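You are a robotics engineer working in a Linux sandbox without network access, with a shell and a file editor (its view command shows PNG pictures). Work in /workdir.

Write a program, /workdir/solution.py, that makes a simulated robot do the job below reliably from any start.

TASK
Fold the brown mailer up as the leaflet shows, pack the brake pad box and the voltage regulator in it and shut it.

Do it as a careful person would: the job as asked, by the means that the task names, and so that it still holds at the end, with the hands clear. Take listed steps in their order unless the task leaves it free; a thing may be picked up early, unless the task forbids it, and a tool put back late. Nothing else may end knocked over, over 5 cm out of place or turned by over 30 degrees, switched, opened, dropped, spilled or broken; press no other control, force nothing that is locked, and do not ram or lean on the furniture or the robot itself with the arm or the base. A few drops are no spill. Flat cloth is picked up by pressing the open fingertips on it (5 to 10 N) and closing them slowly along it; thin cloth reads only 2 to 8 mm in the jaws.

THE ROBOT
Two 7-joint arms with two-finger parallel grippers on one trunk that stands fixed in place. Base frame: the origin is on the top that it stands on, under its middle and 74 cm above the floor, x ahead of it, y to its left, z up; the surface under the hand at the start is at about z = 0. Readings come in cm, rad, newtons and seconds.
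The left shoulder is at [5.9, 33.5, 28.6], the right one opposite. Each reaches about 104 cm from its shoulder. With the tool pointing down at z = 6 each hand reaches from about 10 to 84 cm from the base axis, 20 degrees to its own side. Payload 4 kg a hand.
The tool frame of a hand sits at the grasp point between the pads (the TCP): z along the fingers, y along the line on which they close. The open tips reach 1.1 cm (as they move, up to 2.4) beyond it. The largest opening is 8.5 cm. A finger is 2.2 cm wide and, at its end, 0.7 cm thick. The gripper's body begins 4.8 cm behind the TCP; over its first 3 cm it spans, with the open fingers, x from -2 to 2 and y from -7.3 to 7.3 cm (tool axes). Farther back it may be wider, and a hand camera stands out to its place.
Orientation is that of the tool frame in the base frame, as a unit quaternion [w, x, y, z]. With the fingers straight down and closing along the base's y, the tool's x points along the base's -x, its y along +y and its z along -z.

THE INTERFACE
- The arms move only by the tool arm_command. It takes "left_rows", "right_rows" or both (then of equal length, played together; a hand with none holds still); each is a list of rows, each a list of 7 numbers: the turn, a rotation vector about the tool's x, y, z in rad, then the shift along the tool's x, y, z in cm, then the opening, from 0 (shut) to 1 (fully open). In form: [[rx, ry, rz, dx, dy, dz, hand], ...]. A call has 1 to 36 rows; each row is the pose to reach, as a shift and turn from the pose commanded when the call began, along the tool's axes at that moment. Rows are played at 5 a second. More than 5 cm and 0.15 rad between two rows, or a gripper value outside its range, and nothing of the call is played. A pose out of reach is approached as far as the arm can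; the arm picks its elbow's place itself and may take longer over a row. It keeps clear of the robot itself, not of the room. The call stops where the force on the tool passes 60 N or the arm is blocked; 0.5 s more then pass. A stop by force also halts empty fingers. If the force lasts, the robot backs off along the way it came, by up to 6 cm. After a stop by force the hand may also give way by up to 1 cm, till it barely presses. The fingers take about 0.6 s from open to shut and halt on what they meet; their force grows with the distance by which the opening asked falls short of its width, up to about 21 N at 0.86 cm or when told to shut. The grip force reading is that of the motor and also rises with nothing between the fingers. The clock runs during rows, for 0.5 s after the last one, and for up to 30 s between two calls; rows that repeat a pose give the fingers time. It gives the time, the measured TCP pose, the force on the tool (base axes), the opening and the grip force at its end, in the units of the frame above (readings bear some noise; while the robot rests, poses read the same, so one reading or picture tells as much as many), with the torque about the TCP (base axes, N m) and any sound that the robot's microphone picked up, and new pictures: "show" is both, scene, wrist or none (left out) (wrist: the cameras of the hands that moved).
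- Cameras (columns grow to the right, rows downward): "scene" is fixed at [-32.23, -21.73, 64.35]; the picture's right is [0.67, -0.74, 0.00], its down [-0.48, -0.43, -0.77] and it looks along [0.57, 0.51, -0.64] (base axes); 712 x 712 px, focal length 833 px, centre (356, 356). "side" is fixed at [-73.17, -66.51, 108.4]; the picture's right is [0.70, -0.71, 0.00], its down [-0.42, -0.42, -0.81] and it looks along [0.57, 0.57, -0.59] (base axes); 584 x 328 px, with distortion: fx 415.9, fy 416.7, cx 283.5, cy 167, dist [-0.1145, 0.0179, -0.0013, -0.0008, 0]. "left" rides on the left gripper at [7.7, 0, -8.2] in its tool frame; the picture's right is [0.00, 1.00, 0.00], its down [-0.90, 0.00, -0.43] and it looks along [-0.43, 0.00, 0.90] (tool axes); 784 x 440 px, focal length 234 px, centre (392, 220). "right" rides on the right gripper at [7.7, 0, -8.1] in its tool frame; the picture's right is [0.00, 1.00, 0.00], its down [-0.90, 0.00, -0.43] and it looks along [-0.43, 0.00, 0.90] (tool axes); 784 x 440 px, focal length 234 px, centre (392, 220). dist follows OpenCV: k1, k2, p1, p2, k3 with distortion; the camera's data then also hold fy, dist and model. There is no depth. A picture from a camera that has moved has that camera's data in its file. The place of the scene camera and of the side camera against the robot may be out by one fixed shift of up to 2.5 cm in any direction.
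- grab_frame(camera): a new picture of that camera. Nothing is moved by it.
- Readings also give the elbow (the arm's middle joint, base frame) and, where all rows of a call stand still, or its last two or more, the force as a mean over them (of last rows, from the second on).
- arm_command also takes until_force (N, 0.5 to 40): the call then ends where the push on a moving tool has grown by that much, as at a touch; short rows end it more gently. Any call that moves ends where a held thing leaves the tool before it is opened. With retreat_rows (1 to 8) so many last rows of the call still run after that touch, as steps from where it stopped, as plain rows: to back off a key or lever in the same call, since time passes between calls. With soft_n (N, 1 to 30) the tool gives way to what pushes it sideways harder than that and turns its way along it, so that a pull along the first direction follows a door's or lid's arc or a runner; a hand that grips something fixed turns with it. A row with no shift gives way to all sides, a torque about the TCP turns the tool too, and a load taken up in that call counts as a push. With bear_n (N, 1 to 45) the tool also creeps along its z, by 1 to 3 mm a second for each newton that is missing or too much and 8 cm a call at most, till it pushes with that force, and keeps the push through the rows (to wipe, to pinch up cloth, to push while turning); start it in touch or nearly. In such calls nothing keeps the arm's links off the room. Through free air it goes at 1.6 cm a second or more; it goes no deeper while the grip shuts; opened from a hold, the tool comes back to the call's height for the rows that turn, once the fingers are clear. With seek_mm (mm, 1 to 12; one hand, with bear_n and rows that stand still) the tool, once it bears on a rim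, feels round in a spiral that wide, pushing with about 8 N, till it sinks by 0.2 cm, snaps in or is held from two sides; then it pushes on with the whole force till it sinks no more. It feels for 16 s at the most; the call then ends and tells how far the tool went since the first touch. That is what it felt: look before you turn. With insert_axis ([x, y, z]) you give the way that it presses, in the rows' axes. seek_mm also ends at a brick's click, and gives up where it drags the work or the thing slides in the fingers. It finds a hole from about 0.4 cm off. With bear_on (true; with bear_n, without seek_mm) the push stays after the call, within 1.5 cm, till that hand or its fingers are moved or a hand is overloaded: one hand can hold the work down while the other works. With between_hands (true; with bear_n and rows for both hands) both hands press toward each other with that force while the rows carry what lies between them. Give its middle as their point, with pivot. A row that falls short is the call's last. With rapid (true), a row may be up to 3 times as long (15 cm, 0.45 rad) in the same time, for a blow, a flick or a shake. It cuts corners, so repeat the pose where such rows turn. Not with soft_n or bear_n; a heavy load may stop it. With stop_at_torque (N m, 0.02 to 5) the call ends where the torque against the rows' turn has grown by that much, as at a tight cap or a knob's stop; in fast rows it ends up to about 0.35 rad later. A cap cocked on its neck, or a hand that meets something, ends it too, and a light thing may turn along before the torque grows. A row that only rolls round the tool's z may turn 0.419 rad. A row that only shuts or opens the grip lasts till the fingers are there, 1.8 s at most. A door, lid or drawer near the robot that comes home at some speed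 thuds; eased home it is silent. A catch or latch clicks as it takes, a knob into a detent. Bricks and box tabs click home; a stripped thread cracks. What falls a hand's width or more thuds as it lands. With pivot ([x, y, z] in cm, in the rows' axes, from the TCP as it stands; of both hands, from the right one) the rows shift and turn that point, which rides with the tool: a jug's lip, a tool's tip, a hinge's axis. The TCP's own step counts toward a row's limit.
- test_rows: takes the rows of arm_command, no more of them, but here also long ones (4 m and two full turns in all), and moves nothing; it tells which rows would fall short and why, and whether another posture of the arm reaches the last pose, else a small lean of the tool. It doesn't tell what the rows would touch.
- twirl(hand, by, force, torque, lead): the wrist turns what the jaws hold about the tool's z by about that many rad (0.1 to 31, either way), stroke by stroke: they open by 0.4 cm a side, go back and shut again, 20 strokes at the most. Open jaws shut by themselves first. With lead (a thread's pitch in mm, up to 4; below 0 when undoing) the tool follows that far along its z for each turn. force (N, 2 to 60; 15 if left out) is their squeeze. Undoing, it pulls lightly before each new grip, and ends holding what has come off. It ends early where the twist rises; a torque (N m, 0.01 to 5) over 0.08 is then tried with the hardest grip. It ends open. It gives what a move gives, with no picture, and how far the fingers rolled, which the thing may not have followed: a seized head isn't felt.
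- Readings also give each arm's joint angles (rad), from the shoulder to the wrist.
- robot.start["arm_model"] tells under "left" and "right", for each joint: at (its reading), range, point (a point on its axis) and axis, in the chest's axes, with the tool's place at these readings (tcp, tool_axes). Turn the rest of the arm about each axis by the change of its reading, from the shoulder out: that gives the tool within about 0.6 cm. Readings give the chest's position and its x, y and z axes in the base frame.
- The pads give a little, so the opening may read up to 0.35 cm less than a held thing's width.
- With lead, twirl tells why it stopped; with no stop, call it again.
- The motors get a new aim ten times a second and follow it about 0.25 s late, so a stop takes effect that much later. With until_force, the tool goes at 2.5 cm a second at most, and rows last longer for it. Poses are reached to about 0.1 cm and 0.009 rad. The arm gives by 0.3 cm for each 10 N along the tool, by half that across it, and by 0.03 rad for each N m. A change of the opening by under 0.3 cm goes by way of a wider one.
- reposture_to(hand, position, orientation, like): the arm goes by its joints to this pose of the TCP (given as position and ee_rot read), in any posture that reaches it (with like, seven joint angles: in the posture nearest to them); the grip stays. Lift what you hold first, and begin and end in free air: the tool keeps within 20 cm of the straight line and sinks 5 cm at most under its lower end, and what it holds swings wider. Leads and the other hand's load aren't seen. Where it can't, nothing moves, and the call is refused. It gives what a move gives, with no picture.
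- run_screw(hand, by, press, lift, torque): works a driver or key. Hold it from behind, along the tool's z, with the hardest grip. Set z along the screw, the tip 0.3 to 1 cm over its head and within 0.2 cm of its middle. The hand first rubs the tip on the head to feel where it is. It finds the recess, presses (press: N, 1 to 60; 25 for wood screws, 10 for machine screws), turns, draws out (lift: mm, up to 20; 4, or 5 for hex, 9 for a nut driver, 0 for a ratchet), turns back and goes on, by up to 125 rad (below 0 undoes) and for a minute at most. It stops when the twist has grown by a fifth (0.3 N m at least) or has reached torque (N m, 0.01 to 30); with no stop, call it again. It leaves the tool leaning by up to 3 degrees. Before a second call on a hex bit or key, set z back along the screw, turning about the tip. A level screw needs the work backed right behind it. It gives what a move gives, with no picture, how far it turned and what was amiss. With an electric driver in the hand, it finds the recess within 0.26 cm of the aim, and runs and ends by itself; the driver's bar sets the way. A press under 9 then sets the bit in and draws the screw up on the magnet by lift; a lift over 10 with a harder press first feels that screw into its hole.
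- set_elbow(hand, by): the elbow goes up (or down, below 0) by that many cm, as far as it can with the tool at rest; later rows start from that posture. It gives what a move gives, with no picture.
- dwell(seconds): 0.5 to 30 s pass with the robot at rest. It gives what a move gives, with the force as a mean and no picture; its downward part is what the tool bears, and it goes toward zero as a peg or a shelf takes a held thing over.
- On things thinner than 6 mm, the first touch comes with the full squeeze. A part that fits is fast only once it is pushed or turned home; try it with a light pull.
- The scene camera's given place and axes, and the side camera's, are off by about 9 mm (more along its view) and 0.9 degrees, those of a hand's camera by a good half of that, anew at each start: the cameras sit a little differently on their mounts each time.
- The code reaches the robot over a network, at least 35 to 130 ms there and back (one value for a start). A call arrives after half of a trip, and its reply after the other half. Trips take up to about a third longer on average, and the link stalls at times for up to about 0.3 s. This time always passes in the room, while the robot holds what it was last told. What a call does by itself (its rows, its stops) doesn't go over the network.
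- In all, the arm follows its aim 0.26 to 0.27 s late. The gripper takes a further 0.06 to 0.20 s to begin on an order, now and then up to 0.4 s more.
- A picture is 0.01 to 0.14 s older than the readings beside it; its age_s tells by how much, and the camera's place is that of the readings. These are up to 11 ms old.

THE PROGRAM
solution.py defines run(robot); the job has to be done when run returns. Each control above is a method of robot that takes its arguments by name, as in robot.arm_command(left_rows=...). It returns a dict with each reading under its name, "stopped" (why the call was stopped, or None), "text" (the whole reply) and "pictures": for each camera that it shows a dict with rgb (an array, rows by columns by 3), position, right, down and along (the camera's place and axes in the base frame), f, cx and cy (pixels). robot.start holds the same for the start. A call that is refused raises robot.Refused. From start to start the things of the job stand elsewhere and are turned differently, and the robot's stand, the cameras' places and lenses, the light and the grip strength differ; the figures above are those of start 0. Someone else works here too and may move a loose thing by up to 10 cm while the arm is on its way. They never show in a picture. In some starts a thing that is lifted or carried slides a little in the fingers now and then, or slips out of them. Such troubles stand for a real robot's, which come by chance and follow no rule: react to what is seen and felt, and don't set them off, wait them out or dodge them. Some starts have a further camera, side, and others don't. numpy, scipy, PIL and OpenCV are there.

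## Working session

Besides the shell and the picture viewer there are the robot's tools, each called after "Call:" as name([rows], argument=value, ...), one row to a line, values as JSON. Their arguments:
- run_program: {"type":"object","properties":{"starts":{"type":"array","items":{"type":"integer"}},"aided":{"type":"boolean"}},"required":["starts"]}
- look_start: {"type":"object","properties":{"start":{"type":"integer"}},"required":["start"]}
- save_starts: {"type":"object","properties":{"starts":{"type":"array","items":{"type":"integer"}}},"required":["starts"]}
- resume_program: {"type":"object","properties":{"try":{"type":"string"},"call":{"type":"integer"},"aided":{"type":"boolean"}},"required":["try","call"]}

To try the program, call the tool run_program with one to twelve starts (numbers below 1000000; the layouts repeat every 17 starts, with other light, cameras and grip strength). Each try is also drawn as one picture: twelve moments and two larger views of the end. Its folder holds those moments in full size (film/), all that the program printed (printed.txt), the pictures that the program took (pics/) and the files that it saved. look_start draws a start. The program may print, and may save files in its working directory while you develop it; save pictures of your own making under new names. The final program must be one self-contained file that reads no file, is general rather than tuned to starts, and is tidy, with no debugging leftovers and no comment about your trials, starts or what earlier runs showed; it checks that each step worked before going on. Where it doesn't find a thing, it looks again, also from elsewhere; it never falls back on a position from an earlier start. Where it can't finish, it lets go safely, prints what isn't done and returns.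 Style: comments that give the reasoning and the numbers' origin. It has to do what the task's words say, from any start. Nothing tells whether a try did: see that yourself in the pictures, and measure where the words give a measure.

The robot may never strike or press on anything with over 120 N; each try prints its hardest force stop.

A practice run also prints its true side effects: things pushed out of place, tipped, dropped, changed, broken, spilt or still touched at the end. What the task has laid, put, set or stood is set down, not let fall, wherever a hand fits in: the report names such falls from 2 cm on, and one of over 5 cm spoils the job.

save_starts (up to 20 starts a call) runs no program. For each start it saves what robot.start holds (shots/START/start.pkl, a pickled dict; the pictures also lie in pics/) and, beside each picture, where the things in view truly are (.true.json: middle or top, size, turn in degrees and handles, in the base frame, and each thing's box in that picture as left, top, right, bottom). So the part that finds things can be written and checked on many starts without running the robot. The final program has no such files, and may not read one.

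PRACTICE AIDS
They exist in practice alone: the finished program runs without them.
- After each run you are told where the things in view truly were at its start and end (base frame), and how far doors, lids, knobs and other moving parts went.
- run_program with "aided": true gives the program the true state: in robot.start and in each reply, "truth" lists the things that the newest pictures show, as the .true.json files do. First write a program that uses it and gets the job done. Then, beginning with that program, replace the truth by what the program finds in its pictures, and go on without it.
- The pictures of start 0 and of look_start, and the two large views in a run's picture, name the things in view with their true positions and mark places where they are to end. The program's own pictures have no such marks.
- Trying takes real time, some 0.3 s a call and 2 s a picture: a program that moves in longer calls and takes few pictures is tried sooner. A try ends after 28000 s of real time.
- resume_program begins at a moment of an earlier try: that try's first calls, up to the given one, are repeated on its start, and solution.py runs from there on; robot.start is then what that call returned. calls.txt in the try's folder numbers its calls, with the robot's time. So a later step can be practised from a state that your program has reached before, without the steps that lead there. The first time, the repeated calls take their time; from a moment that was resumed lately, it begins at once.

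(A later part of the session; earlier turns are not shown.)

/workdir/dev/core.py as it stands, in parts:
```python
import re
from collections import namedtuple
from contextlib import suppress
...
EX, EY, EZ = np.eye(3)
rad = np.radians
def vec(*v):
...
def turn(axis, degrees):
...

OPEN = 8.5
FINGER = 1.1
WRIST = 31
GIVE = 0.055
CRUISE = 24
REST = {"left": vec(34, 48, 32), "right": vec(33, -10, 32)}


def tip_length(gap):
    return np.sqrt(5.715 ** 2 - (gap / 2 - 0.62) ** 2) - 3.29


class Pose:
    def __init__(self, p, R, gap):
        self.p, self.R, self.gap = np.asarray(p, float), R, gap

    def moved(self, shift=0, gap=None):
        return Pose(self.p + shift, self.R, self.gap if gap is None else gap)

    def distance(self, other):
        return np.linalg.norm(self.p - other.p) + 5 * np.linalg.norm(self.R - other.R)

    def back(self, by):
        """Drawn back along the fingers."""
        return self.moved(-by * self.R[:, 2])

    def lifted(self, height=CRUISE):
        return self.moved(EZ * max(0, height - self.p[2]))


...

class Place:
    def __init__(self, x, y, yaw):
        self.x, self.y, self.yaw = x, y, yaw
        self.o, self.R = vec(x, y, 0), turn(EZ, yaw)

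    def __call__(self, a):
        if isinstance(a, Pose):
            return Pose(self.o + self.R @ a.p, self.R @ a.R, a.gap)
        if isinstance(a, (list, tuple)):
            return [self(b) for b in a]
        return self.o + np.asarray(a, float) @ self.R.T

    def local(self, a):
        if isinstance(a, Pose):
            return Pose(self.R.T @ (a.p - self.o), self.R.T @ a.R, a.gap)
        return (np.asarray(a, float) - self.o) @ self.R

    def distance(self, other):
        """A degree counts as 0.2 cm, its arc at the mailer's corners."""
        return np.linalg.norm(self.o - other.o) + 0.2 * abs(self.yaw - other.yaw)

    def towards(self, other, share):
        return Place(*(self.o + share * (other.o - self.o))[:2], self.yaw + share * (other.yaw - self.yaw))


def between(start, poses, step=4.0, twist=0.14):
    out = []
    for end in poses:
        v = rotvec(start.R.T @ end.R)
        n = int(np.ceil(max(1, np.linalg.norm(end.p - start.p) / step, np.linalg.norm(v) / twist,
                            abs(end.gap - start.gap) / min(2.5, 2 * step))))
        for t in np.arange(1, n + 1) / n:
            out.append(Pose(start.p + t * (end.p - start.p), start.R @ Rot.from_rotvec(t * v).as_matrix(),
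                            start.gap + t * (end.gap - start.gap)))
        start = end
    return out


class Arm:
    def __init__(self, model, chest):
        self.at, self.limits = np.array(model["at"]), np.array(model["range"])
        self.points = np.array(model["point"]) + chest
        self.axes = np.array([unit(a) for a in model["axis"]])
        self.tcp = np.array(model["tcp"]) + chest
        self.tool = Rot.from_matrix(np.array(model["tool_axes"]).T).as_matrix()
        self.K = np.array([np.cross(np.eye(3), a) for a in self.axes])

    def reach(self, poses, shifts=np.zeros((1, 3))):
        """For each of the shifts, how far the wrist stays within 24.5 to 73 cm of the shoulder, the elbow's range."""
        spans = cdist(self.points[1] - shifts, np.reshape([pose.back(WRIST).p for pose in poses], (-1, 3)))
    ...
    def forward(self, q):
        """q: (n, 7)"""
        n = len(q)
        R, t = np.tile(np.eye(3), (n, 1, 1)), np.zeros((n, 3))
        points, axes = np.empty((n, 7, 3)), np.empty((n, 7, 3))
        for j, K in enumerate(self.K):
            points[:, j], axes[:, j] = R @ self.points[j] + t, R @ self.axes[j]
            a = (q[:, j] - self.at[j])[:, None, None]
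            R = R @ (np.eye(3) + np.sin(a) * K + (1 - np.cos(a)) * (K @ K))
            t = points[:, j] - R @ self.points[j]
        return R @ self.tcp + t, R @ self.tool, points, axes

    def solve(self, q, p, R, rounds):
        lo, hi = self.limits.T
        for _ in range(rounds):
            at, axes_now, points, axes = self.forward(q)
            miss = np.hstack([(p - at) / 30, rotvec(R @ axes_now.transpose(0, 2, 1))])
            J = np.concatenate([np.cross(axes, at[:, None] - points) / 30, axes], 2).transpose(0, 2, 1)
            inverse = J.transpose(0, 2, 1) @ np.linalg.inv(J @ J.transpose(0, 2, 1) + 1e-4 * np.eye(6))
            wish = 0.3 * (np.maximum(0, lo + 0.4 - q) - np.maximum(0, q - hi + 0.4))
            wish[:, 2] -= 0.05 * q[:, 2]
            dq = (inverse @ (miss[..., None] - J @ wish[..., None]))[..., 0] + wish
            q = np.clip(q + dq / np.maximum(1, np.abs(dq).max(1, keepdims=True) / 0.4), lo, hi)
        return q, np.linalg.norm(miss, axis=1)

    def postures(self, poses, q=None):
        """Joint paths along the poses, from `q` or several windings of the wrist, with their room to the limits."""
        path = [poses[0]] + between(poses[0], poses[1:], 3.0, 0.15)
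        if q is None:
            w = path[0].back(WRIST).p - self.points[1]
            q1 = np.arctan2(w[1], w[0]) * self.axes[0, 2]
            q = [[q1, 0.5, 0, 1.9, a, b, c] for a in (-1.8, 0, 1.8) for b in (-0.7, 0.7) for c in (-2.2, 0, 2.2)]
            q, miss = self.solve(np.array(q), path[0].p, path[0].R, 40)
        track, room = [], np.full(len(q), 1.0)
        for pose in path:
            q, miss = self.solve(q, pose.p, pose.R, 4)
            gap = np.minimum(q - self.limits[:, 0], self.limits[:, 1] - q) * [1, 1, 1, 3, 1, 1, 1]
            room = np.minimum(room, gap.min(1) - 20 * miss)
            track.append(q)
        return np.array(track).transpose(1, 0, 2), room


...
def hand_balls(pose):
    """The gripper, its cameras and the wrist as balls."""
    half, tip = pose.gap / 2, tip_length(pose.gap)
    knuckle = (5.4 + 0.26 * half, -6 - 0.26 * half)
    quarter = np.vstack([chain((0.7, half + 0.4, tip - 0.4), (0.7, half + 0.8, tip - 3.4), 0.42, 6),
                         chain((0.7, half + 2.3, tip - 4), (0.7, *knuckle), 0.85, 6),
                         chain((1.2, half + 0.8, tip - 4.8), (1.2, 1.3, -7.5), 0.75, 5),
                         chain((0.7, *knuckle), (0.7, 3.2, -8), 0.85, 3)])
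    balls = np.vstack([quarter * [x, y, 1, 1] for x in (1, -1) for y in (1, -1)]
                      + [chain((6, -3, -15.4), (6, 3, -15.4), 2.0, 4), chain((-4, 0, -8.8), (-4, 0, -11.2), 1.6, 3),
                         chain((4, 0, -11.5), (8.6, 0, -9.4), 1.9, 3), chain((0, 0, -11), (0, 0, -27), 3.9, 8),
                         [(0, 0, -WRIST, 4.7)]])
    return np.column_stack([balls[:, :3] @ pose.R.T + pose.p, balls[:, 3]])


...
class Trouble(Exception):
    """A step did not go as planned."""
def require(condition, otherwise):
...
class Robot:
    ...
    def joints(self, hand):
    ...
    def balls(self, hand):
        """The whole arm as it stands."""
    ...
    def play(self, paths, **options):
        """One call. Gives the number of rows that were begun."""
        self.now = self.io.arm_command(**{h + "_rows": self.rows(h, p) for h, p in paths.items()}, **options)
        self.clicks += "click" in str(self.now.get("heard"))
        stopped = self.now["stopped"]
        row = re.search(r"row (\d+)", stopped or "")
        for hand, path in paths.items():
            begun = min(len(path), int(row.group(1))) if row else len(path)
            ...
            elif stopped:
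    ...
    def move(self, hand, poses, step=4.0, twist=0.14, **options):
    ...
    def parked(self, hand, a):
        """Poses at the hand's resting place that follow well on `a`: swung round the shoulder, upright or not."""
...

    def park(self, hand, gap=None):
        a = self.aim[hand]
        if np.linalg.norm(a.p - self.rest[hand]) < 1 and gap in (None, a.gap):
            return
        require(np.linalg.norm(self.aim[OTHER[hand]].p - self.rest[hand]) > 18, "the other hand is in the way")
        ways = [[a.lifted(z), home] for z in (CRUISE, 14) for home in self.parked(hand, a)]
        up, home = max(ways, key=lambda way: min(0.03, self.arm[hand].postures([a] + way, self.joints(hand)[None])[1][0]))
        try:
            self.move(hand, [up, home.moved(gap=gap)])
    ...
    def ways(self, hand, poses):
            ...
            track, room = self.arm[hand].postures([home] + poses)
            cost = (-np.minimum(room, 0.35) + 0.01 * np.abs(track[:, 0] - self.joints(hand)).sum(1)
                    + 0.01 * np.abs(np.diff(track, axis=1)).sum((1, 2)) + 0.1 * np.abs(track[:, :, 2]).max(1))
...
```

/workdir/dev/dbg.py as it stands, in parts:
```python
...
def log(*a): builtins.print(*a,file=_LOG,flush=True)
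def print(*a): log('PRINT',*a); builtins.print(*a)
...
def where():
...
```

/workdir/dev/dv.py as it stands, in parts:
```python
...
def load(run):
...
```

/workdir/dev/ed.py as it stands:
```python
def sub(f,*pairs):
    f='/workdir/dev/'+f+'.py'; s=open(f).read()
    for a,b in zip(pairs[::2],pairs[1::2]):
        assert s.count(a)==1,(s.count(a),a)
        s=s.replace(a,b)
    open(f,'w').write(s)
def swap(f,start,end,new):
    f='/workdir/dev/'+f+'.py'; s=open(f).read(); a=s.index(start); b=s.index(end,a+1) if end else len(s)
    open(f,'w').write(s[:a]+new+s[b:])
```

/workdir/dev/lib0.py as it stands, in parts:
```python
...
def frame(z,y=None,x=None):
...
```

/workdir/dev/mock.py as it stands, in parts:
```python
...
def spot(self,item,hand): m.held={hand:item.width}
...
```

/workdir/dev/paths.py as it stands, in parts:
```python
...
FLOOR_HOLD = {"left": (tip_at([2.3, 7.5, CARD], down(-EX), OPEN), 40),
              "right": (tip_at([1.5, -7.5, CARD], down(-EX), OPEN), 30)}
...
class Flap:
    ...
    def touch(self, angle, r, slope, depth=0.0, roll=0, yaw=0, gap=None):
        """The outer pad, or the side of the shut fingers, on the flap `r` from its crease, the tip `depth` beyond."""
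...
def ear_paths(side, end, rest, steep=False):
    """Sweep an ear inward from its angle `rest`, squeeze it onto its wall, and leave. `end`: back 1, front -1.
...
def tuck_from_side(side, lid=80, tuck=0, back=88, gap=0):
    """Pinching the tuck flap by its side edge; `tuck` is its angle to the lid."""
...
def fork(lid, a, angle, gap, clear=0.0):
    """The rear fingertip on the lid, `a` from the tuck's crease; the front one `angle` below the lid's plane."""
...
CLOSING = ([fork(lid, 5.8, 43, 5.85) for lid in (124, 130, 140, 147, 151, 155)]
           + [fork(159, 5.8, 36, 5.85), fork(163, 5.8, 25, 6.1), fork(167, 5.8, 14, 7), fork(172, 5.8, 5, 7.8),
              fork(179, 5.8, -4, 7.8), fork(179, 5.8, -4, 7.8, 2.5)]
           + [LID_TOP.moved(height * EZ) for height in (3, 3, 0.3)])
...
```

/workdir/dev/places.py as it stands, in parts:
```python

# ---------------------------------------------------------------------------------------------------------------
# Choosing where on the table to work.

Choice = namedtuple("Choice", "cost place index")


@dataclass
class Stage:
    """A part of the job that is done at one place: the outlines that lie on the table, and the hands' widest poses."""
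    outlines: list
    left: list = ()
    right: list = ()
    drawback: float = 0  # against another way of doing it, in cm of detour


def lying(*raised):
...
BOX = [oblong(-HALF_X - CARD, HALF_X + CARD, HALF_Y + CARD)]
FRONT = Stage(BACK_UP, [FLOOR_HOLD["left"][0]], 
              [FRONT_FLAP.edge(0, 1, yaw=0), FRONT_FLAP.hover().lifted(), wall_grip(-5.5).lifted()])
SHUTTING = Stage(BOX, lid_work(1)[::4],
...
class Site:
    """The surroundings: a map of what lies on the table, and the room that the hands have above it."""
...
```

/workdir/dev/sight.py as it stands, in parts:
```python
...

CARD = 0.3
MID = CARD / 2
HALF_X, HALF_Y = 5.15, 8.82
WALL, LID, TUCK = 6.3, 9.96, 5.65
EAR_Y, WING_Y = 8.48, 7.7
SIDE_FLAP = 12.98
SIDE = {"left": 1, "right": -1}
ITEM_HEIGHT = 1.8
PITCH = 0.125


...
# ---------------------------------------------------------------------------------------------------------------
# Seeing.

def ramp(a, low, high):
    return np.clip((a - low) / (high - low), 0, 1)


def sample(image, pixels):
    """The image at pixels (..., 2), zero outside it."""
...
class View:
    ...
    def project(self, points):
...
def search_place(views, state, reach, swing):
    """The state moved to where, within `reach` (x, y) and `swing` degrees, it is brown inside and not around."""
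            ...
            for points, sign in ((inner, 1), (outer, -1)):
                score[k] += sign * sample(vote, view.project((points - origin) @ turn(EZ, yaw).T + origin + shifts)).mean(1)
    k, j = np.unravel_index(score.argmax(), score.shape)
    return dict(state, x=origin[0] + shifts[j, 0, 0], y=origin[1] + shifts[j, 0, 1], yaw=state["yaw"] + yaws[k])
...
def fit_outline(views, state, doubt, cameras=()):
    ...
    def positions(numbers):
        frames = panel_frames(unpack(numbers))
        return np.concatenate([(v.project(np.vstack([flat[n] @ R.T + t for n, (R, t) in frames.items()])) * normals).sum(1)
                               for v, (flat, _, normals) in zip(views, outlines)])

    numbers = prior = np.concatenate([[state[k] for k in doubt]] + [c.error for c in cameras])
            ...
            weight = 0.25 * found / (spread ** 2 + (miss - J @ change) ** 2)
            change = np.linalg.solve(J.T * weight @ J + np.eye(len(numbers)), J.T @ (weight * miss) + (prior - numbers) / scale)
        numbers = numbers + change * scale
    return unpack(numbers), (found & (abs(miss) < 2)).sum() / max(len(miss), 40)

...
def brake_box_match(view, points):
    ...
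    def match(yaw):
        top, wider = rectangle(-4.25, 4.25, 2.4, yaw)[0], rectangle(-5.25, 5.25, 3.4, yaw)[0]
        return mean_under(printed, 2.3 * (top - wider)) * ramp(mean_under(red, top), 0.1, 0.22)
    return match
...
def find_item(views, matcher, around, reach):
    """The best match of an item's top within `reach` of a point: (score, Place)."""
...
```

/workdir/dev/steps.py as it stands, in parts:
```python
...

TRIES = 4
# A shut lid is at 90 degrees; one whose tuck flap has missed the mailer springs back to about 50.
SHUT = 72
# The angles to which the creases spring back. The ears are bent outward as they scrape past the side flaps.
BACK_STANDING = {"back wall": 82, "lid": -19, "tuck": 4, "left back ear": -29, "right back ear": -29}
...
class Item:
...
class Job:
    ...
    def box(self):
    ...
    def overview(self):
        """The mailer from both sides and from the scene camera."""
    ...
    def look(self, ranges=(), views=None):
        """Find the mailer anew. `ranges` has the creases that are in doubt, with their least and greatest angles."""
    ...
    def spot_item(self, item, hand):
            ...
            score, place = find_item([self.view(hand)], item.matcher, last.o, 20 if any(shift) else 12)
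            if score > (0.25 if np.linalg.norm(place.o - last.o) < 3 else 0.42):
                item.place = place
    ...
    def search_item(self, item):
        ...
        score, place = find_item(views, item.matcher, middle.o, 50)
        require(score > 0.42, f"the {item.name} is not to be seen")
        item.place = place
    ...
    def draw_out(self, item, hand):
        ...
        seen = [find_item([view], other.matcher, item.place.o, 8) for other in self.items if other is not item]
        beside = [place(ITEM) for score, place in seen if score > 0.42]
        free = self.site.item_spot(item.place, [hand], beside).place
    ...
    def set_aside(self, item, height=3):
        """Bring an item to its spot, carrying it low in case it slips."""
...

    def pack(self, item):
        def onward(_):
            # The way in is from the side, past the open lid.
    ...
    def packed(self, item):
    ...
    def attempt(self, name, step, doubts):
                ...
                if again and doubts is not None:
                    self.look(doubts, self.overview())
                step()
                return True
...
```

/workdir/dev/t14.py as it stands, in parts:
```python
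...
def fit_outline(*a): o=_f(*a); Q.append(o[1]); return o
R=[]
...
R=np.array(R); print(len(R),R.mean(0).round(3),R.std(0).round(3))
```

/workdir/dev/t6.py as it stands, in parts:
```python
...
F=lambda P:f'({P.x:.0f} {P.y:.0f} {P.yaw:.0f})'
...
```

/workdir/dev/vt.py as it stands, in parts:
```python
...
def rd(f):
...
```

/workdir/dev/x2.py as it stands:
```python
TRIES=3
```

```bash
cd /workdir/dev; cat > /tmp/e.py <<'EOF'
from ed import *
sub('core','''import re
from collections''','''"""Fold the mailer as its leaflet shows, pack the brake pad box and the voltage regulator, and shut it.

The mailer is modelled as rigid panels on springy creases. Fitting that model's outline to the pictures tells where
it lies and how far each crease is bent, and all paths of the hands are laid out in its frame. One hand holds while
the other folds. Each step is checked by sight, force, the fingers' gap or sound, and is done again if it failed.

Lengths are in cm, forces in N, and angles in degrees except for those of joints and rows, which are in rad.
"""
import re
from collections''',
'''OPEN = 8.5
FINGER = 1.1
WRIST = 31
GIVE = 0.055
CRUISE = 24
REST = {"left": vec(34, 48, 32), "right": vec(33, -10, 32)}


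def tip_length(gap):
    return''','''# ---------------------------------------------------------------------------------------------------------------
# The robot.

OPEN = 8.5    # the fingers' largest gap
FINGER = 1.1  # half a finger's width, and half the thickness of both when they are shut
WRIST = 31    # from the TCP back to where the wrist bends
GIVE = 0.055  # cm by which arm and finger yield sideways for each N
CRUISE = 24   # the height at which the fingers clear the open lid
# Where the hands wait: out of each other's way, with their cameras looking down on the work.
REST = {"left": vec(34, 48, 32), "right": vec(33, -10, 32)}


def tip_length(gap):
    """How far the tips reach beyond the TCP: 1.1 when open and 2.4 when shut, as they swing on 5.715 cm links."""
    return''',
'''class Pose:
''','''class Pose:
    """A hand's TCP `p`, its tool axes as the columns of `R`, and the gap between its fingers."""

''',
'''    def distance(self, other):
        return np.linalg.norm(self.p - other.p) + 5''','''    def distance(self, other):
        """A turn counts as its arc at the knuckles, 7 cm out."""
        return np.linalg.norm(self.p - other.p) + 5''',
'''class Place:
''','''class Place:
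    """A frame on the table. Calling it takes points and poses into the base frame, and `local` takes them back."""

''',
'''def between(start, poses, step=4.0, twist=0.14):
''','''def between(start, poses, step=4.0, twist=0.14):
    """The way through the poses in rows of at most `step` cm and `twist` rad, which also sets the speed."""
''',
'''class Arm:
''','''class Arm:
    """An arm's kinematics, to choose beforehand a posture in which no joint comes to its end during a move."""

''',
'''        """q: (n, 7)"""''','''        """For rows of seven joint angles: the TCP, the tool's axes, and each joint's point and axis."""''',
'''    def solve(self, q, p, R, rounds):
''','''    def solve(self, q, p, R, rounds):
        """Damped least squares toward a pose, with 30 cm counting as 1 rad. The spare freedom keeps the joints
        0.4 rad off their ends and the elbow up. Gives the joint angles and what they still miss."""
''',
'''            gap = np.minimum(q - self.limits[:, 0], self.limits[:, 1] - q) * [1, 1, 1, 3, 1, 1, 1]
''','''            # The elbow's angle is the same in every posture, so it needs less of a margin.
            gap = np.minimum(q - self.limits[:, 0], self.limits[:, 1] - q) * [1, 1, 1, 3, 1, 1, 1]
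''',
'''    """The gripper, its cameras and the wrist as balls."""''','''    """The fingers with their links, the cameras and the wrist as balls, sized from the pictures."""''',
'''        """One call. Gives the number of rows that were begun."""''','''        """One call. Gives the number of rows that were begun.

        Rows count from the commanded pose, which no reading tells, so `aim` follows it: after a stop, a press or
        a row that fell short, it is taken from where the hand is."""''',
'''    def park(self, hand, gap=None):
''','''    def park(self, hand, gap=None):
        """Go straight up, and then to the resting place."""
        def room(way):
            return min(0.03, self.arm[hand].postures([a] + way, self.joints(hand)[None])[1][0])

''',
'''        ways = [[a.lifted(z), home] for z in (CRUISE, 14) for home in self.parked(hand, a)]
        up, home = max(ways, key=lambda way: min(0.03, self.arm[hand].postures([a] + way, self.joints(hand)[None])[1][0]))
''','''        up, home = max(([a.lifted(z), home] for z in (CRUISE, 14) for home in self.parked(hand, a)), key=room)
''',
'''            cost = (-np.minimum(room, 0.35)''','''            # Room counts most; then come little travel of the joints and an upright elbow.
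            cost = (-np.minimum(room, 0.35)''')
sub('sight','''CARD = 0.3
MID = CARD / 2
HALF_X, HALF_Y = 5.15, 8.82
WALL, LID, TUCK = 6.3, 9.96, 5.65
EAR_Y, WING_Y = 8.48, 7.7
SIDE_FLAP = 12.98
SIDE = {"left": 1, "right": -1}
ITEM_HEIGHT = 1.8
PITCH = 0.125
''','''CARD = 0.3                         # its thickness
MID = CARD / 2                     # the height of the creases' axes
HALF_X, HALF_Y = 5.15, 8.82        # the floor
WALL, LID, TUCK = 6.3, 9.96, 5.65  # the panels' lengths from their creases
EAR_Y, WING_Y = 8.48, 7.7          # the creases of the small flaps on the walls (ears) and on the lid (wings)
SIDE_FLAP = 12.98                  # outer wall, wall top and inner wall together
SIDE = {"left": 1, "right": -1}
''','''# Seeing.

''','''# Seeing.

ITEM_HEIGHT = 1.8  # of both the brake pad box and the voltage regulator
PITCH = 0.125      # of the grid on which they are sought: six cells to each of the regulator's fins


''',
'''                score[k] += sign * sample(vote, view.project((points - origin) @ turn(EZ, yaw).T + origin + shifts)).mean(1)
''','''                moved = (points - origin) @ turn(EZ, yaw).T + origin + shifts
                score[k] += sign * sample(vote, view.project(moved)).mean(1)
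''',
'''        return np.concatenate([(v.project(np.vstack([flat[n] @ R.T + t for n, (R, t) in frames.items()])) * normals).sum(1)
                               for v, (flat, _, normals) in zip(views, outlines)])
''','''        pixels = [view.project(np.vstack([flat[n] @ R.T + t for n, (R, t) in frames.items()]))
                  for view, (flat, _, _) in zip(views, outlines)]
        return (np.vstack(pixels) * np.vstack([normals for _, _, normals in outlines])).sum(1)
''',
'''            change = np.linalg.solve(J.T * weight @ J + np.eye(len(numbers)), J.T @ (weight * miss) + (prior - numbers) / scale)
''','''            change = np.linalg.solve(J.T * weight @ J + np.eye(len(numbers)),
                                     J.T @ (weight * miss) + (prior - numbers) / scale)
''')
sub('steps','''    def pack(self, item):
''','''    def clear_way(self, views):
        """Put back a waiting item that has been moved, as it may lie where the fingers have to go."""
        for item in self.items:
            if item.place and not self.packed(item):
                score, place = find_item(views, item.matcher, item.place.o, 8)
                if score > SURE and np.linalg.norm(place.o - item.spot.o) > 2:
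                    item.place = place
                    self.set_aside(item)

    def pack(self, item):
''','''                    self.look(doubts, self.overview())
''','''                    views = self.overview()
                    self.look(doubts, views)
                    if doubts:
                        self.clear_way(views[:2])
''','''else 0.42):''','''else SURE):''','''require(score > 0.42, f''','''require(score > SURE, f''','''in seen if score > 0.42]''','''in seen if score > SURE]''',
'''TRIES = 4
''','''TRIES = 4
# An item's top matches with 0.5 to 1 when it is in full view, and other things on the table with up to 0.35.
SURE = 0.42
''')
sub('places','''[FLOOR_HOLD["left"][0]], 
''','''[FLOOR_HOLD["left"][0]],
''')
EOF
PYTHONPATH=. python3 /tmp/e.py; cat core.py sight.py paths.py places.py steps.py > /tmp/final.py; awk 'length>120{print FILENAME":"FNR": "length}' core.py sight.py paths.py places.py steps.py; python3 -m pyflakes /tmp/final.py 2>&1 | head; python3 -m pycodestyle --max-line-length=120 /tmp/final.py 2>&1 | head; cat t12.py; cat t14.py
```

```text
steps.py:33: 122
steps.py:98: 122
steps.py:446: 123
steps.py:460: 121
steps.py:582: 121
python3.13: No module named pyflakes
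python3.13: No module named pycodestyle
exec(open('/workdir/dev/vt.py').read())
for f in sorted(sum([glob.glob(f'/workdir/runs/{r}/survey*.pkl') for r in sys.argv[1:]],[])):
    d=pickle.load(open(f,'rb')); V=[]
    for s in d['views']:
        c=Camera(1,1); c.table=s['cam']['table']; V.append(View(dict(s['picture'],rgb=cv2.imdecode(s['picture']['rgb'],1)),c,s['balls']))
    t=d['truth']; close=[v for v in V if v.f<400]; scene=[v for v in V if v.f>400][-1]
    flat=dict(dict.fromkeys(CREASES,0.),x=16,y=30,yaw=0); doubt = {"x": 3, "y": 3, "yaw": 10}; t0=time.time()
    r=search_place([scene],flat,(14,36),60)
    a=search_place(close, flat, (14, 36), 60); b,q=fit_outline(close, search_place(close, a, (3, 3), 8), doubt)
    c,q2=fit_outline([scene], search_place([scene], b, (6, 6), 3), doubt)
    print(f[14:-15],*[[round(float(s[k]-t[k]),1) for k in('x','y','yaw')] for s in(r,a,b,c)],round(q,2),round(q2,2),round(time.time()-t0))
# replay looks: t14.py GLOB [all]
exec(open('/workdir/dev/vt.py').read())
import types
_f=fit_outline; Q=[]
def fit_outline(*a): o=_f(*a); Q.append(o[1]); return o
R=[]
for f in sorted(glob.glob(f'/workdir/runs/{sys.argv[1]}/look*.pkl')):
    n=int(f[-8:-4]); l=[l for l in open(f[:-12]+'log.txt') if l.startswith(f'  {n} LOOK')]
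    if not l: continue
    m=re.search(r'q(\[.*?\]).* ERR (\S+) (\S+) (\S+)(.*)',l[0]); q0=max(eval(m[1]))
    if q0>.75 and '=' not in l[0] and n%4: continue
    d,V=rd(f); J=types.SimpleNamespace(state=dict(d['state'])); Q.clear()
    try: Job.look(J,d['ranges'],V)
    except Trouble: pass
    t=d['truth']; e=[J.state[k]-t[k] for k in 'xy']; R.append((q0,max(Q),float(m[2]),e[0],float(m[3]),e[1]))
    A={k:round(J.state[k]-t[k]) for k in d['ranges'] if abs(J.state[k]-t[k])>7}
    if q0<.55 or max(Q)<.6 or A or max(map(abs,e))>.45: print(f[14:-4],q0,round(max(Q),2),m[2],m[3],np.round(e,2),A)
R=np.array(R); print(len(R),R.mean(0).round(3),R.std(0).round(3))
```

```bash
cd /workdir/dev; cat > t15.py <<'EOF'
exec(open('/workdir/dev/vt.py').read())
for f in sorted(sum([glob.glob(f'/workdir/runs/{r}/look*.pkl') for r in sys.argv[1:]],[])):
    d=pickle.load(open(f,'rb'))
    w=' '.join(d['where'][:4])
    if not any(k.startswith(('attempt','close_lid')) for k in d['where'][2:3]): continue
    d,V=rd(f); o=[]
    for n,m in (('brake pad box',brake_box_match),('voltage regulator',regulator_match)):
        c=np.array(d['things'][n]['centre']); inbox=np.hypot(c[0]-d['truth']['x'],c[1]-d['truth']['y'])<8
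        at=(34,-21.5 if n[0]=='b' else -11.5) if inbox else c
        s,P=find_item(V[:2],m,at,8); o.append(f"{'in' if inbox else c[:2]} {s:.2f} off {np.linalg.norm(P.o[:2]-c[:2]):.1f}")
    print(f[14:-4],d['where'][2],*o,flush=True)
EOF
(python3 t15.py '060_*' > /tmp/a.txt & python3 t15.py '059_*' > /tmp/b.txt; wait); cat /tmp/a.txt; head -30 /tmp/b.txt; for n in 33 98 446 460 582; do sed -n ${n}p steps.py; done
```

```text
060_start19/look0220 attempt:1785 [30.3  3.5] 0.79 off 0.3 [39.3 71.3] 0.18 off 12.3
060_start19/look0266 attempt:1785 [30.3  3.5] 0.79 off 0.2 [39.3 71.3] 0.17 off 11.8
060_start19/look0393 attempt:1785 [30.3  3.5] 0.77 off 0.3 [39.3 71.3] 0.16 off 17.7
060_start19/look0525 attempt:1785 [30.6  5. ] 0.78 off 0.3 [39.3 71.3] 0.13 off 13.1
060_start19/look0612 attempt:1785 [30.7  5.3] 0.77 off 0.3 [39.3 71.3] 0.13 off 13.1
060_start2/look0037 attempt:1785 [30.5 28.6] 0.71 off 3.2 [29.  73.3] 0.50 off 0.5
060_start2/look0227 attempt:1785 [32.2  3.6] 0.85 off 0.3 [39.  71.1] 0.19 off 21.4
060_start2/look0268 attempt:1785 [32.2  3.6] 0.84 off 0.1 [39.  71.1] 0.19 off 12.0
060_start2/look0298 attempt:1785 [32.2  3.6] 0.79 off 0.2 [39.  71.1] 0.17 off 11.9
060_start33/look0412 close_lid:1729 in 0.40 off 33.6 in 0.26 off 27.2
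060_start38/look0428 close_lid:1729 in 0.18 off 31.0 in 0.26 off 31.2
060_start42/look0352 attempt:1785 [ 34.5 -21.4] 0.46 off 15.9 [ 34.9 -11.5] 0.69 off 0.7
060_start42/look0464 close_lid:1729 in 0.45 off 34.5 in 0.23 off 33.3
060_start43/look0434 close_lid:1729 in 0.02 off 34.0 in 0.23 off 22.9
060_start44/look0450 close_lid:1729 in 0.29 off 31.0 in 0.24 off 29.1
060_start45/look0371 attempt:1785 [ 33.7 -22. ] 0.04 off 15.1 [ 33.5 -11.4] 0.53 off 0.4
060_start45/look0393 attempt:1785 [ 33.5 -22.1] 0.08 off 17.3 [ 33.5 -11.4] 0.47 off 0.5
060_start45/look0494 close_lid:1729 in 0.07 off 35.1 in 0.19 off 20.0
060_start46/look0431 close_lid:1729 in 0.08 off 30.3 in 0.26 off 32.7
060_start47/look0424 close_lid:1729 in 0.09 off 34.2 in 0.24 off 23.2
060_start48/look0425 close_lid:1729 in 0.02 off 33.3 in 0.25 off 24.8
060_start53/look0213 attempt:1785 [31.9  4.6] 0.83 off 0.1 [39.1 71.1] 0.13 off 12.3
060_start53/look0259 attempt:1785 [31.9  4.6] 0.82 off 0.1 [39.1 71.1] 0.13 off 12.3
060_start53/look0293 attempt:1785 [31.9  4.6] 0.83 off 0.1 [39.1 71.1] 0.13 off 12.4
059_start19/look0196 attempt:1758 [31.3  4.5] 0.80 off 0.3 [39.1 71.4] 0.16 off 13.2
059_start19/look0238 attempt:1758 [31.3  4.5] 0.75 off 0.3 [39.1 71.4] 0.15 off 16.8
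059_start2/look0037 attempt:1758 [30.5 28.6] 0.62 off 3.7 [29.  73.3] 0.47 off 0.5
059_start2/look0204 attempt:1758 [31.3  3.6] 0.85 off 0.4 [38.6 71.1] 0.19 off 21.2
059_start2/look0234 attempt:1758 [31.3  3.6] 0.85 off 0.4 [38.6 71.1] 0.19 off 21.3
059_start33/look0099 attempt:1758 [ 35.3 -22.5] 0.46 off 16.3 [ 36.  -12.6] 0.70 off 0.8
059_start33/look0297 attempt:1758 [ 35.3 -22.5] 0.54 off 4.5 [ 36.  -12.6] 0.67 off 0.6
059_start33/look0338 attempt:1758 [ 35.3 -22.5] 0.47 off 16.2 [ 36.  -12.6] 0.63 off 0.6
059_start33/look0523 close_lid:1714 in 0.45 off 34.5 in 0.24 off 27.2
059_start34/look0431 close_lid:1714 in 0.37 off 31.5 in 0.25 off 23.5
059_start35/look0444 close_lid:1714 in 0.09 off 34.3 in 0.28 off 29.2
059_start36/look0188 attempt:1758 [30.3  3.5] 0.79 off 0.3 [39.3 71.2] 0.16 off 17.4
059_start36/look0231 attempt:1758 [30.3  3.5] 0.80 off 0.3 [39.3 71.2] 0.17 off 17.3
059_start37/look0401 close_lid:1714 in 0.43 off 34.7 in 0.22 off 28.2
059_start38/look0105 attempt:1758 [ 32.6 -20.5] 0.15 off 15.1 [ 35.1 -11.5] 0.77 off 0.9
059_start38/look0251 attempt:1758 [ 32.6 -20.5] 0.15 off 15.0 [ 35.1 -11.5] 0.71 off 0.9
059_start38/look0286 attempt:1758 [ 32.6 -20.5] 0.15 off 15.0 [ 35.1 -11.5] 0.74 off 0.9
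059_start39/look0398 close_lid:1714 in 0.05 off 31.7 in 0.24 off 25.5
059_start40/look0439 close_lid:1714 in 0.47 off 35.0 in 0.24 off 21.6
059_start41/look0059 attempt:1758 [ 34.5 -21.5] 0.19 off 14.7 [27.5 39.5] 0.72 off 0.6
059_start41/look0445 close_lid:1714 in 0.02 off 34.6 in 0.24 off 25.7
059_start42/look0045 attempt:1758 [32.4 -4.3] 0.69 off 3.0 [30.6 38.1] 0.82 off 0.6
059_start42/look0406 attempt:1758 in 0.47 off 33.7 in 0.25 off 31.0
059_start42/look0428 attempt:1758 in 0.41 off 33.8 in 0.22 off 32.4
        self.items = [Item("brake pad box", 4.8, brake_box_match, 1), Item("voltage regulator", 4.4, regulator_match, -1)]
        self.state = fit_outline(close, search_place(close, search_place(close, flat, (14, 36), 60), (3, 3), 8), doubt)[0]
            bot.move(hand, [at(0.05, -0.5, yaw=0)] * 3 + [at(height, -0.5, depth=1, yaw=0) for height in (2, 3, 3.8)], 0.3)
        bot.move("left", self.box([flap.touch(80, 2.75, 64, gap=3), flap.touch(74, 2.75, 68, gap=1)] + [grip] * 4), 0.35)
        paths = steep if name == "right front ear" and self.bot.arm[hand].reach(self.box(sum(low, [])))[0] < 0.5 else low
```

```bash
cd /workdir/dev; cat > t16.py <<'EOF'
exec(open('/workdir/dev/vt.py').read())
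R={}
for f in sorted(sum([glob.glob(f'/workdir/runs/{r}/item*.pkl') for r in sys.argv[1:]],[])):
    d,V=rd(f); n=d['name']; m=brake_box_match if n[0]=='b' else regulator_match
    c=np.array(d['things'][n]['centre']); inbox=np.hypot(c[0]-d['truth']['x'],c[1]-d['truth']['y'])<8
    s,P=find_item(V[-1:],m,c,2); moved=np.linalg.norm(d['before']['o'][:2]-c[:2])>3
    R.setdefault((n[0],bool(inbox),bool(moved)),[]).append(round(float(s),2))
for f in sorted(sum([glob.glob(f'/workdir/runs/{r}/survey*.pkl') for r in sys.argv[1:]],[])):
    d,V=rd(f); V=[v for v in V if v.f<400]
    for n,m in (('brake pad box',brake_box_match),('voltage regulator',regulator_match)):
        s,P=find_item(V,m,d['things'][n]['centre'],2); R.setdefault((n[0],'survey'),[]).append(round(float(s),2))
for k,v in R.items(): print(k,*sorted(v))
EOF
(python3 t16.py '060_*' > /tmp/a.txt & python3 t16.py '059_*' > /tmp/b.txt; wait); cat /tmp/a.txt /tmp/b.txt
```

```text
('b', False, False) 0.71 0.75 0.76 0.77 0.77 0.77 0.78 0.78 0.78 0.78 0.78 0.78 0.78 0.79 0.79 0.79 0.79 0.79 0.8 0.8 0.8 0.8 0.81 0.81 0.81 0.82 0.83
('v', False, False) 0.26 0.32 0.41 0.46 0.54 0.57 0.59 0.59 0.6 0.64 0.66 0.7 0.7 0.71 0.74 0.74 0.75 0.75 0.76 0.77 0.77
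('b', True, False) 0.61 0.65 0.66 0.67 0.68 0.69 0.71 0.74 0.76
('v', True, False) 0.59 0.64 0.65 0.67 0.68 0.69 0.7 0.73 0.76
('b', False, True) 0.69
('v', False, True) 0.78
('b', 'survey') 0.74 0.75 0.75 0.78 0.79 0.81 0.83 0.85 0.86 0.87 0.87 0.88
('v', 'survey') 0.6 0.68 0.71 0.74 0.75 0.76 0.84 0.84 0.84 0.85 0.86 0.87
('b', False, False) 0.66 0.72 0.77 0.77 0.77 0.77 0.77 0.78 0.78 0.78 0.78 0.78 0.79 0.79 0.79 0.79 0.8 0.8 0.81 0.81 0.81 0.82 0.83
('v', False, False) 0.25 0.33 0.39 0.46 0.47 0.48 0.49 0.5 0.53 0.58 0.59 0.59 0.61 0.65 0.66 0.68 0.69 0.72 0.75 0.75 0.76 0.77
('b', True, False) 0.43 0.55 0.55 0.58 0.65 0.67 0.69 0.76
('v', True, False) 0.66 0.67 0.67 0.67 0.69 0.73 0.73 0.77
('v', False, True) 0.46 0.68
('b', False, True) 0.71
('b', 'survey') 0.74 0.74 0.75 0.79 0.82 0.83 0.83 0.86 0.86 0.88 0.89 0.9
('v', 'survey') 0.6 0.68 0.68 0.71 0.72 0.74 0.79 0.81 0.83 0.84 0.87 0.92
```

```bash
cd /workdir/dev; cat > /tmp/e.py <<'EOF'
from ed import *
sub('sight','2.3 * (top - wider)','1.75 * (top - wider)')
sub('steps','matches with 0.5 to 1 when','matches with 0.5 to 0.9 when',
'''        self.items = [Item("brake pad box", 4.8, brake_box_match, 1), Item("voltage''','''        self.items = [Item("brake pad box", 4.8, brake_box_match, 1),
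                      Item("voltage''',
'''        self.state = fit_outline(close, search_place(close, search_place(close, flat, (14, 36), 60), (3, 3), 8), doubt)[0]
''','''        rough = search_place(close, flat, (14, 36), 60)
        self.state = fit_outline(close, search_place(close, rough, (3, 3), 8), doubt)[0]
''',
'''            bot.move(hand, [at(0.05, -0.5, yaw=0)] * 3 + [at(height, -0.5, depth=1, yaw=0) for height in (2, 3, 3.8)], 0.3)
''','''            rise = [at(height, -0.5, depth=1, yaw=0) for height in (2, 3, 3.8)]
            bot.move(hand, [at(0.05, -0.5, yaw=0)] * 3 + rise, 0.3)
''',
'''        bot.move("left", self.box([flap.touch(80, 2.75, 64, gap=3), flap.touch(74, 2.75, 68, gap=1)] + [grip] * 4), 0.35)
''','''        closing = [flap.touch(80, 2.75, 64, gap=3), flap.touch(74, 2.75, 68, gap=1)] + [grip] * 4
        bot.move("left", self.box(closing), 0.35)
''',
'''        paths = steep if name == "right front ear" and self.bot.arm[hand].reach(self.box(sum(low, [])))[0] < 0.5 else low
''','''        cramped = name == "right front ear" and self.bot.arm[hand].reach(self.box(sum(low, [])))[0] < 0.5
        paths = steep if cramped else low
''')
EOF
PYTHONPATH=. python3 /tmp/e.py; cat > /tmp/q.py <<'EOF'
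__name__='x'; exec(open('/workdir/dev/t6.py').read())
J=Job(types.SimpleNamespace(start=pickle.load(open(f'/workdir/shots/0/start.pkl','rb'))))
for P in [Place(28.3,17.5,0),Place(30,19,5),Place(31,20,10),Place(32,36,-10),Place(31.4,34.8,-14)]:
    print(F(P),J.bot.arm['right'].reach(P(sum(ear_paths(-1,-1,-40),[]))))
EOF
python3 /tmp/q.py; python3 mock.py 060_start42 | grep -v 'catch_edge\|lift_edge\|table\|IK 0\.' | cut -c1-160; ./B x2.py
```

```text
(28 18 0) [-8.66104946]
(30 19 5) [-4.00768922]
(31 20 10) [0.39027493]
(32 36 -10) [5.47685443]
(31 35 -14) [3.70953104]
(10 17 26) {'lifting': '(11 18 0)', 'doubling': '(28 18 0)', 'front': '(28 18 0)', 'right ears': '(28 18 0)', 'left ears': '(28 18 0)', 'left wall': '(28 18 0)'
-- set the brake pad box aside
-- set the voltage regulator aside
-- fold up the back wall
90 raise_flap:449<catch_tuck:458<back_wall:505 | hands -0.62 link/block
91 catch_tuck:461<back_wall:505 | hands -0.74 link/block
92 catch_tuck:464<back_wall:505 | hands -0.31 link/block
-- fold up the front wall
189 front_wall:561 | hands 0.87 link/link
190 front_wall:563 | hands -1.59 link/link
191 front_wall:564 | hands -1.59 link/link
192 front_wall:565 | hands 1.37 vision/link
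-- fold in the right front ear
198 double_over:574<ear:589 | hands 1.22 vision/camera
199 double_over:576<ear:589 | hands 1.22 vision/camera
-- fold in the right back ear
-- fold in the left front ear
-- fold in the left back ear
-- roll over the left side wall
-- roll over the right side wall
-- pack the brake pad box
-- pack the voltage regulator
-- shut the lid
444 close_lid:665<shut:702 | left robot 0.72 camera/base[22. 26. 15.]
451 close_lid:673<shut:702 | left robot 1.18 camera/base[21. 26. 13.]
452 close_lid:674<shut:702 | left robot 1.48 camera/base[21. 27. 13.]
454 close_lid:676<shut:702 | hands 1.24 link/link
455 close_lid:678<shut:702 | hands 1.28 link/link; right robot 1.65 forearm/mast[22. 19.  9.]
462 park:350<close_lid:683<shut:702 | right IK -0.07 [ 1.3  0.1  0.7  1.7  3.1 -1.3  0.4][ 33. -10.  32.]
463 park:350<travel:388<views_from:60 | right IK -0.66 [ 1.2  0.1  0.5  1.7  3.1 -1.3  0.4][ 33. -10.  32.]
calls 480 time 1342
```

```bash
cd /workdir/dev; cat > x3.py <<'EOF'
TRIES=3
FAULT=[]
def _plan(self,_f=Job.plan):
    _f(self); b=self.box
    if abs(b.yaw-26)<1.5 and b.x<12: FAULT.append('wide')
    if abs(b.yaw+23)<1.5: FAULT.extend(['draw','drop'])
    log('FAULT',FAULT)
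Job.plan=_plan
def _close(self,_f=Job.close_lid):
    keep=CLOSING[:]
    if 'wide' in FAULT:
        FAULT.remove('wide'); CLOSING[:8]=[fork(lid,5.8,30,7.5) for lid in (124,130,140,147)]+[fork(151,5.8,26,7.6),fork(155,5.8,22,7.6),fork(159,5.8,18,7.6),fork(163,5.8,14,7.6)]
    if 'drop' in FAULT:
        FAULT.remove('drop'); self.bot.move("left", self.box([tuck_from_side(1, 80 + 42 * t, 90 * t, 90) for t in np.linspace(0, 1, 12)]), 1)
        self.state.update({"back wall": 90, "lid": 32, "tuck": 90}); raise Trouble('injected')
    try: _f(self)
    finally: CLOSING[:]=keep
Job.close_lid=_close
def _clear(self,poses,*a,_f=Site.clearance):
    if 'draw' in FAULT and len(poses)==1 and any(w.startswith('pack') for w in where()): FAULT.remove('draw'); return [0]
    return _f(self,poses,*a)
Site.clearance=_clear
EOF
./B x3.py
```

```text
(no output)
```

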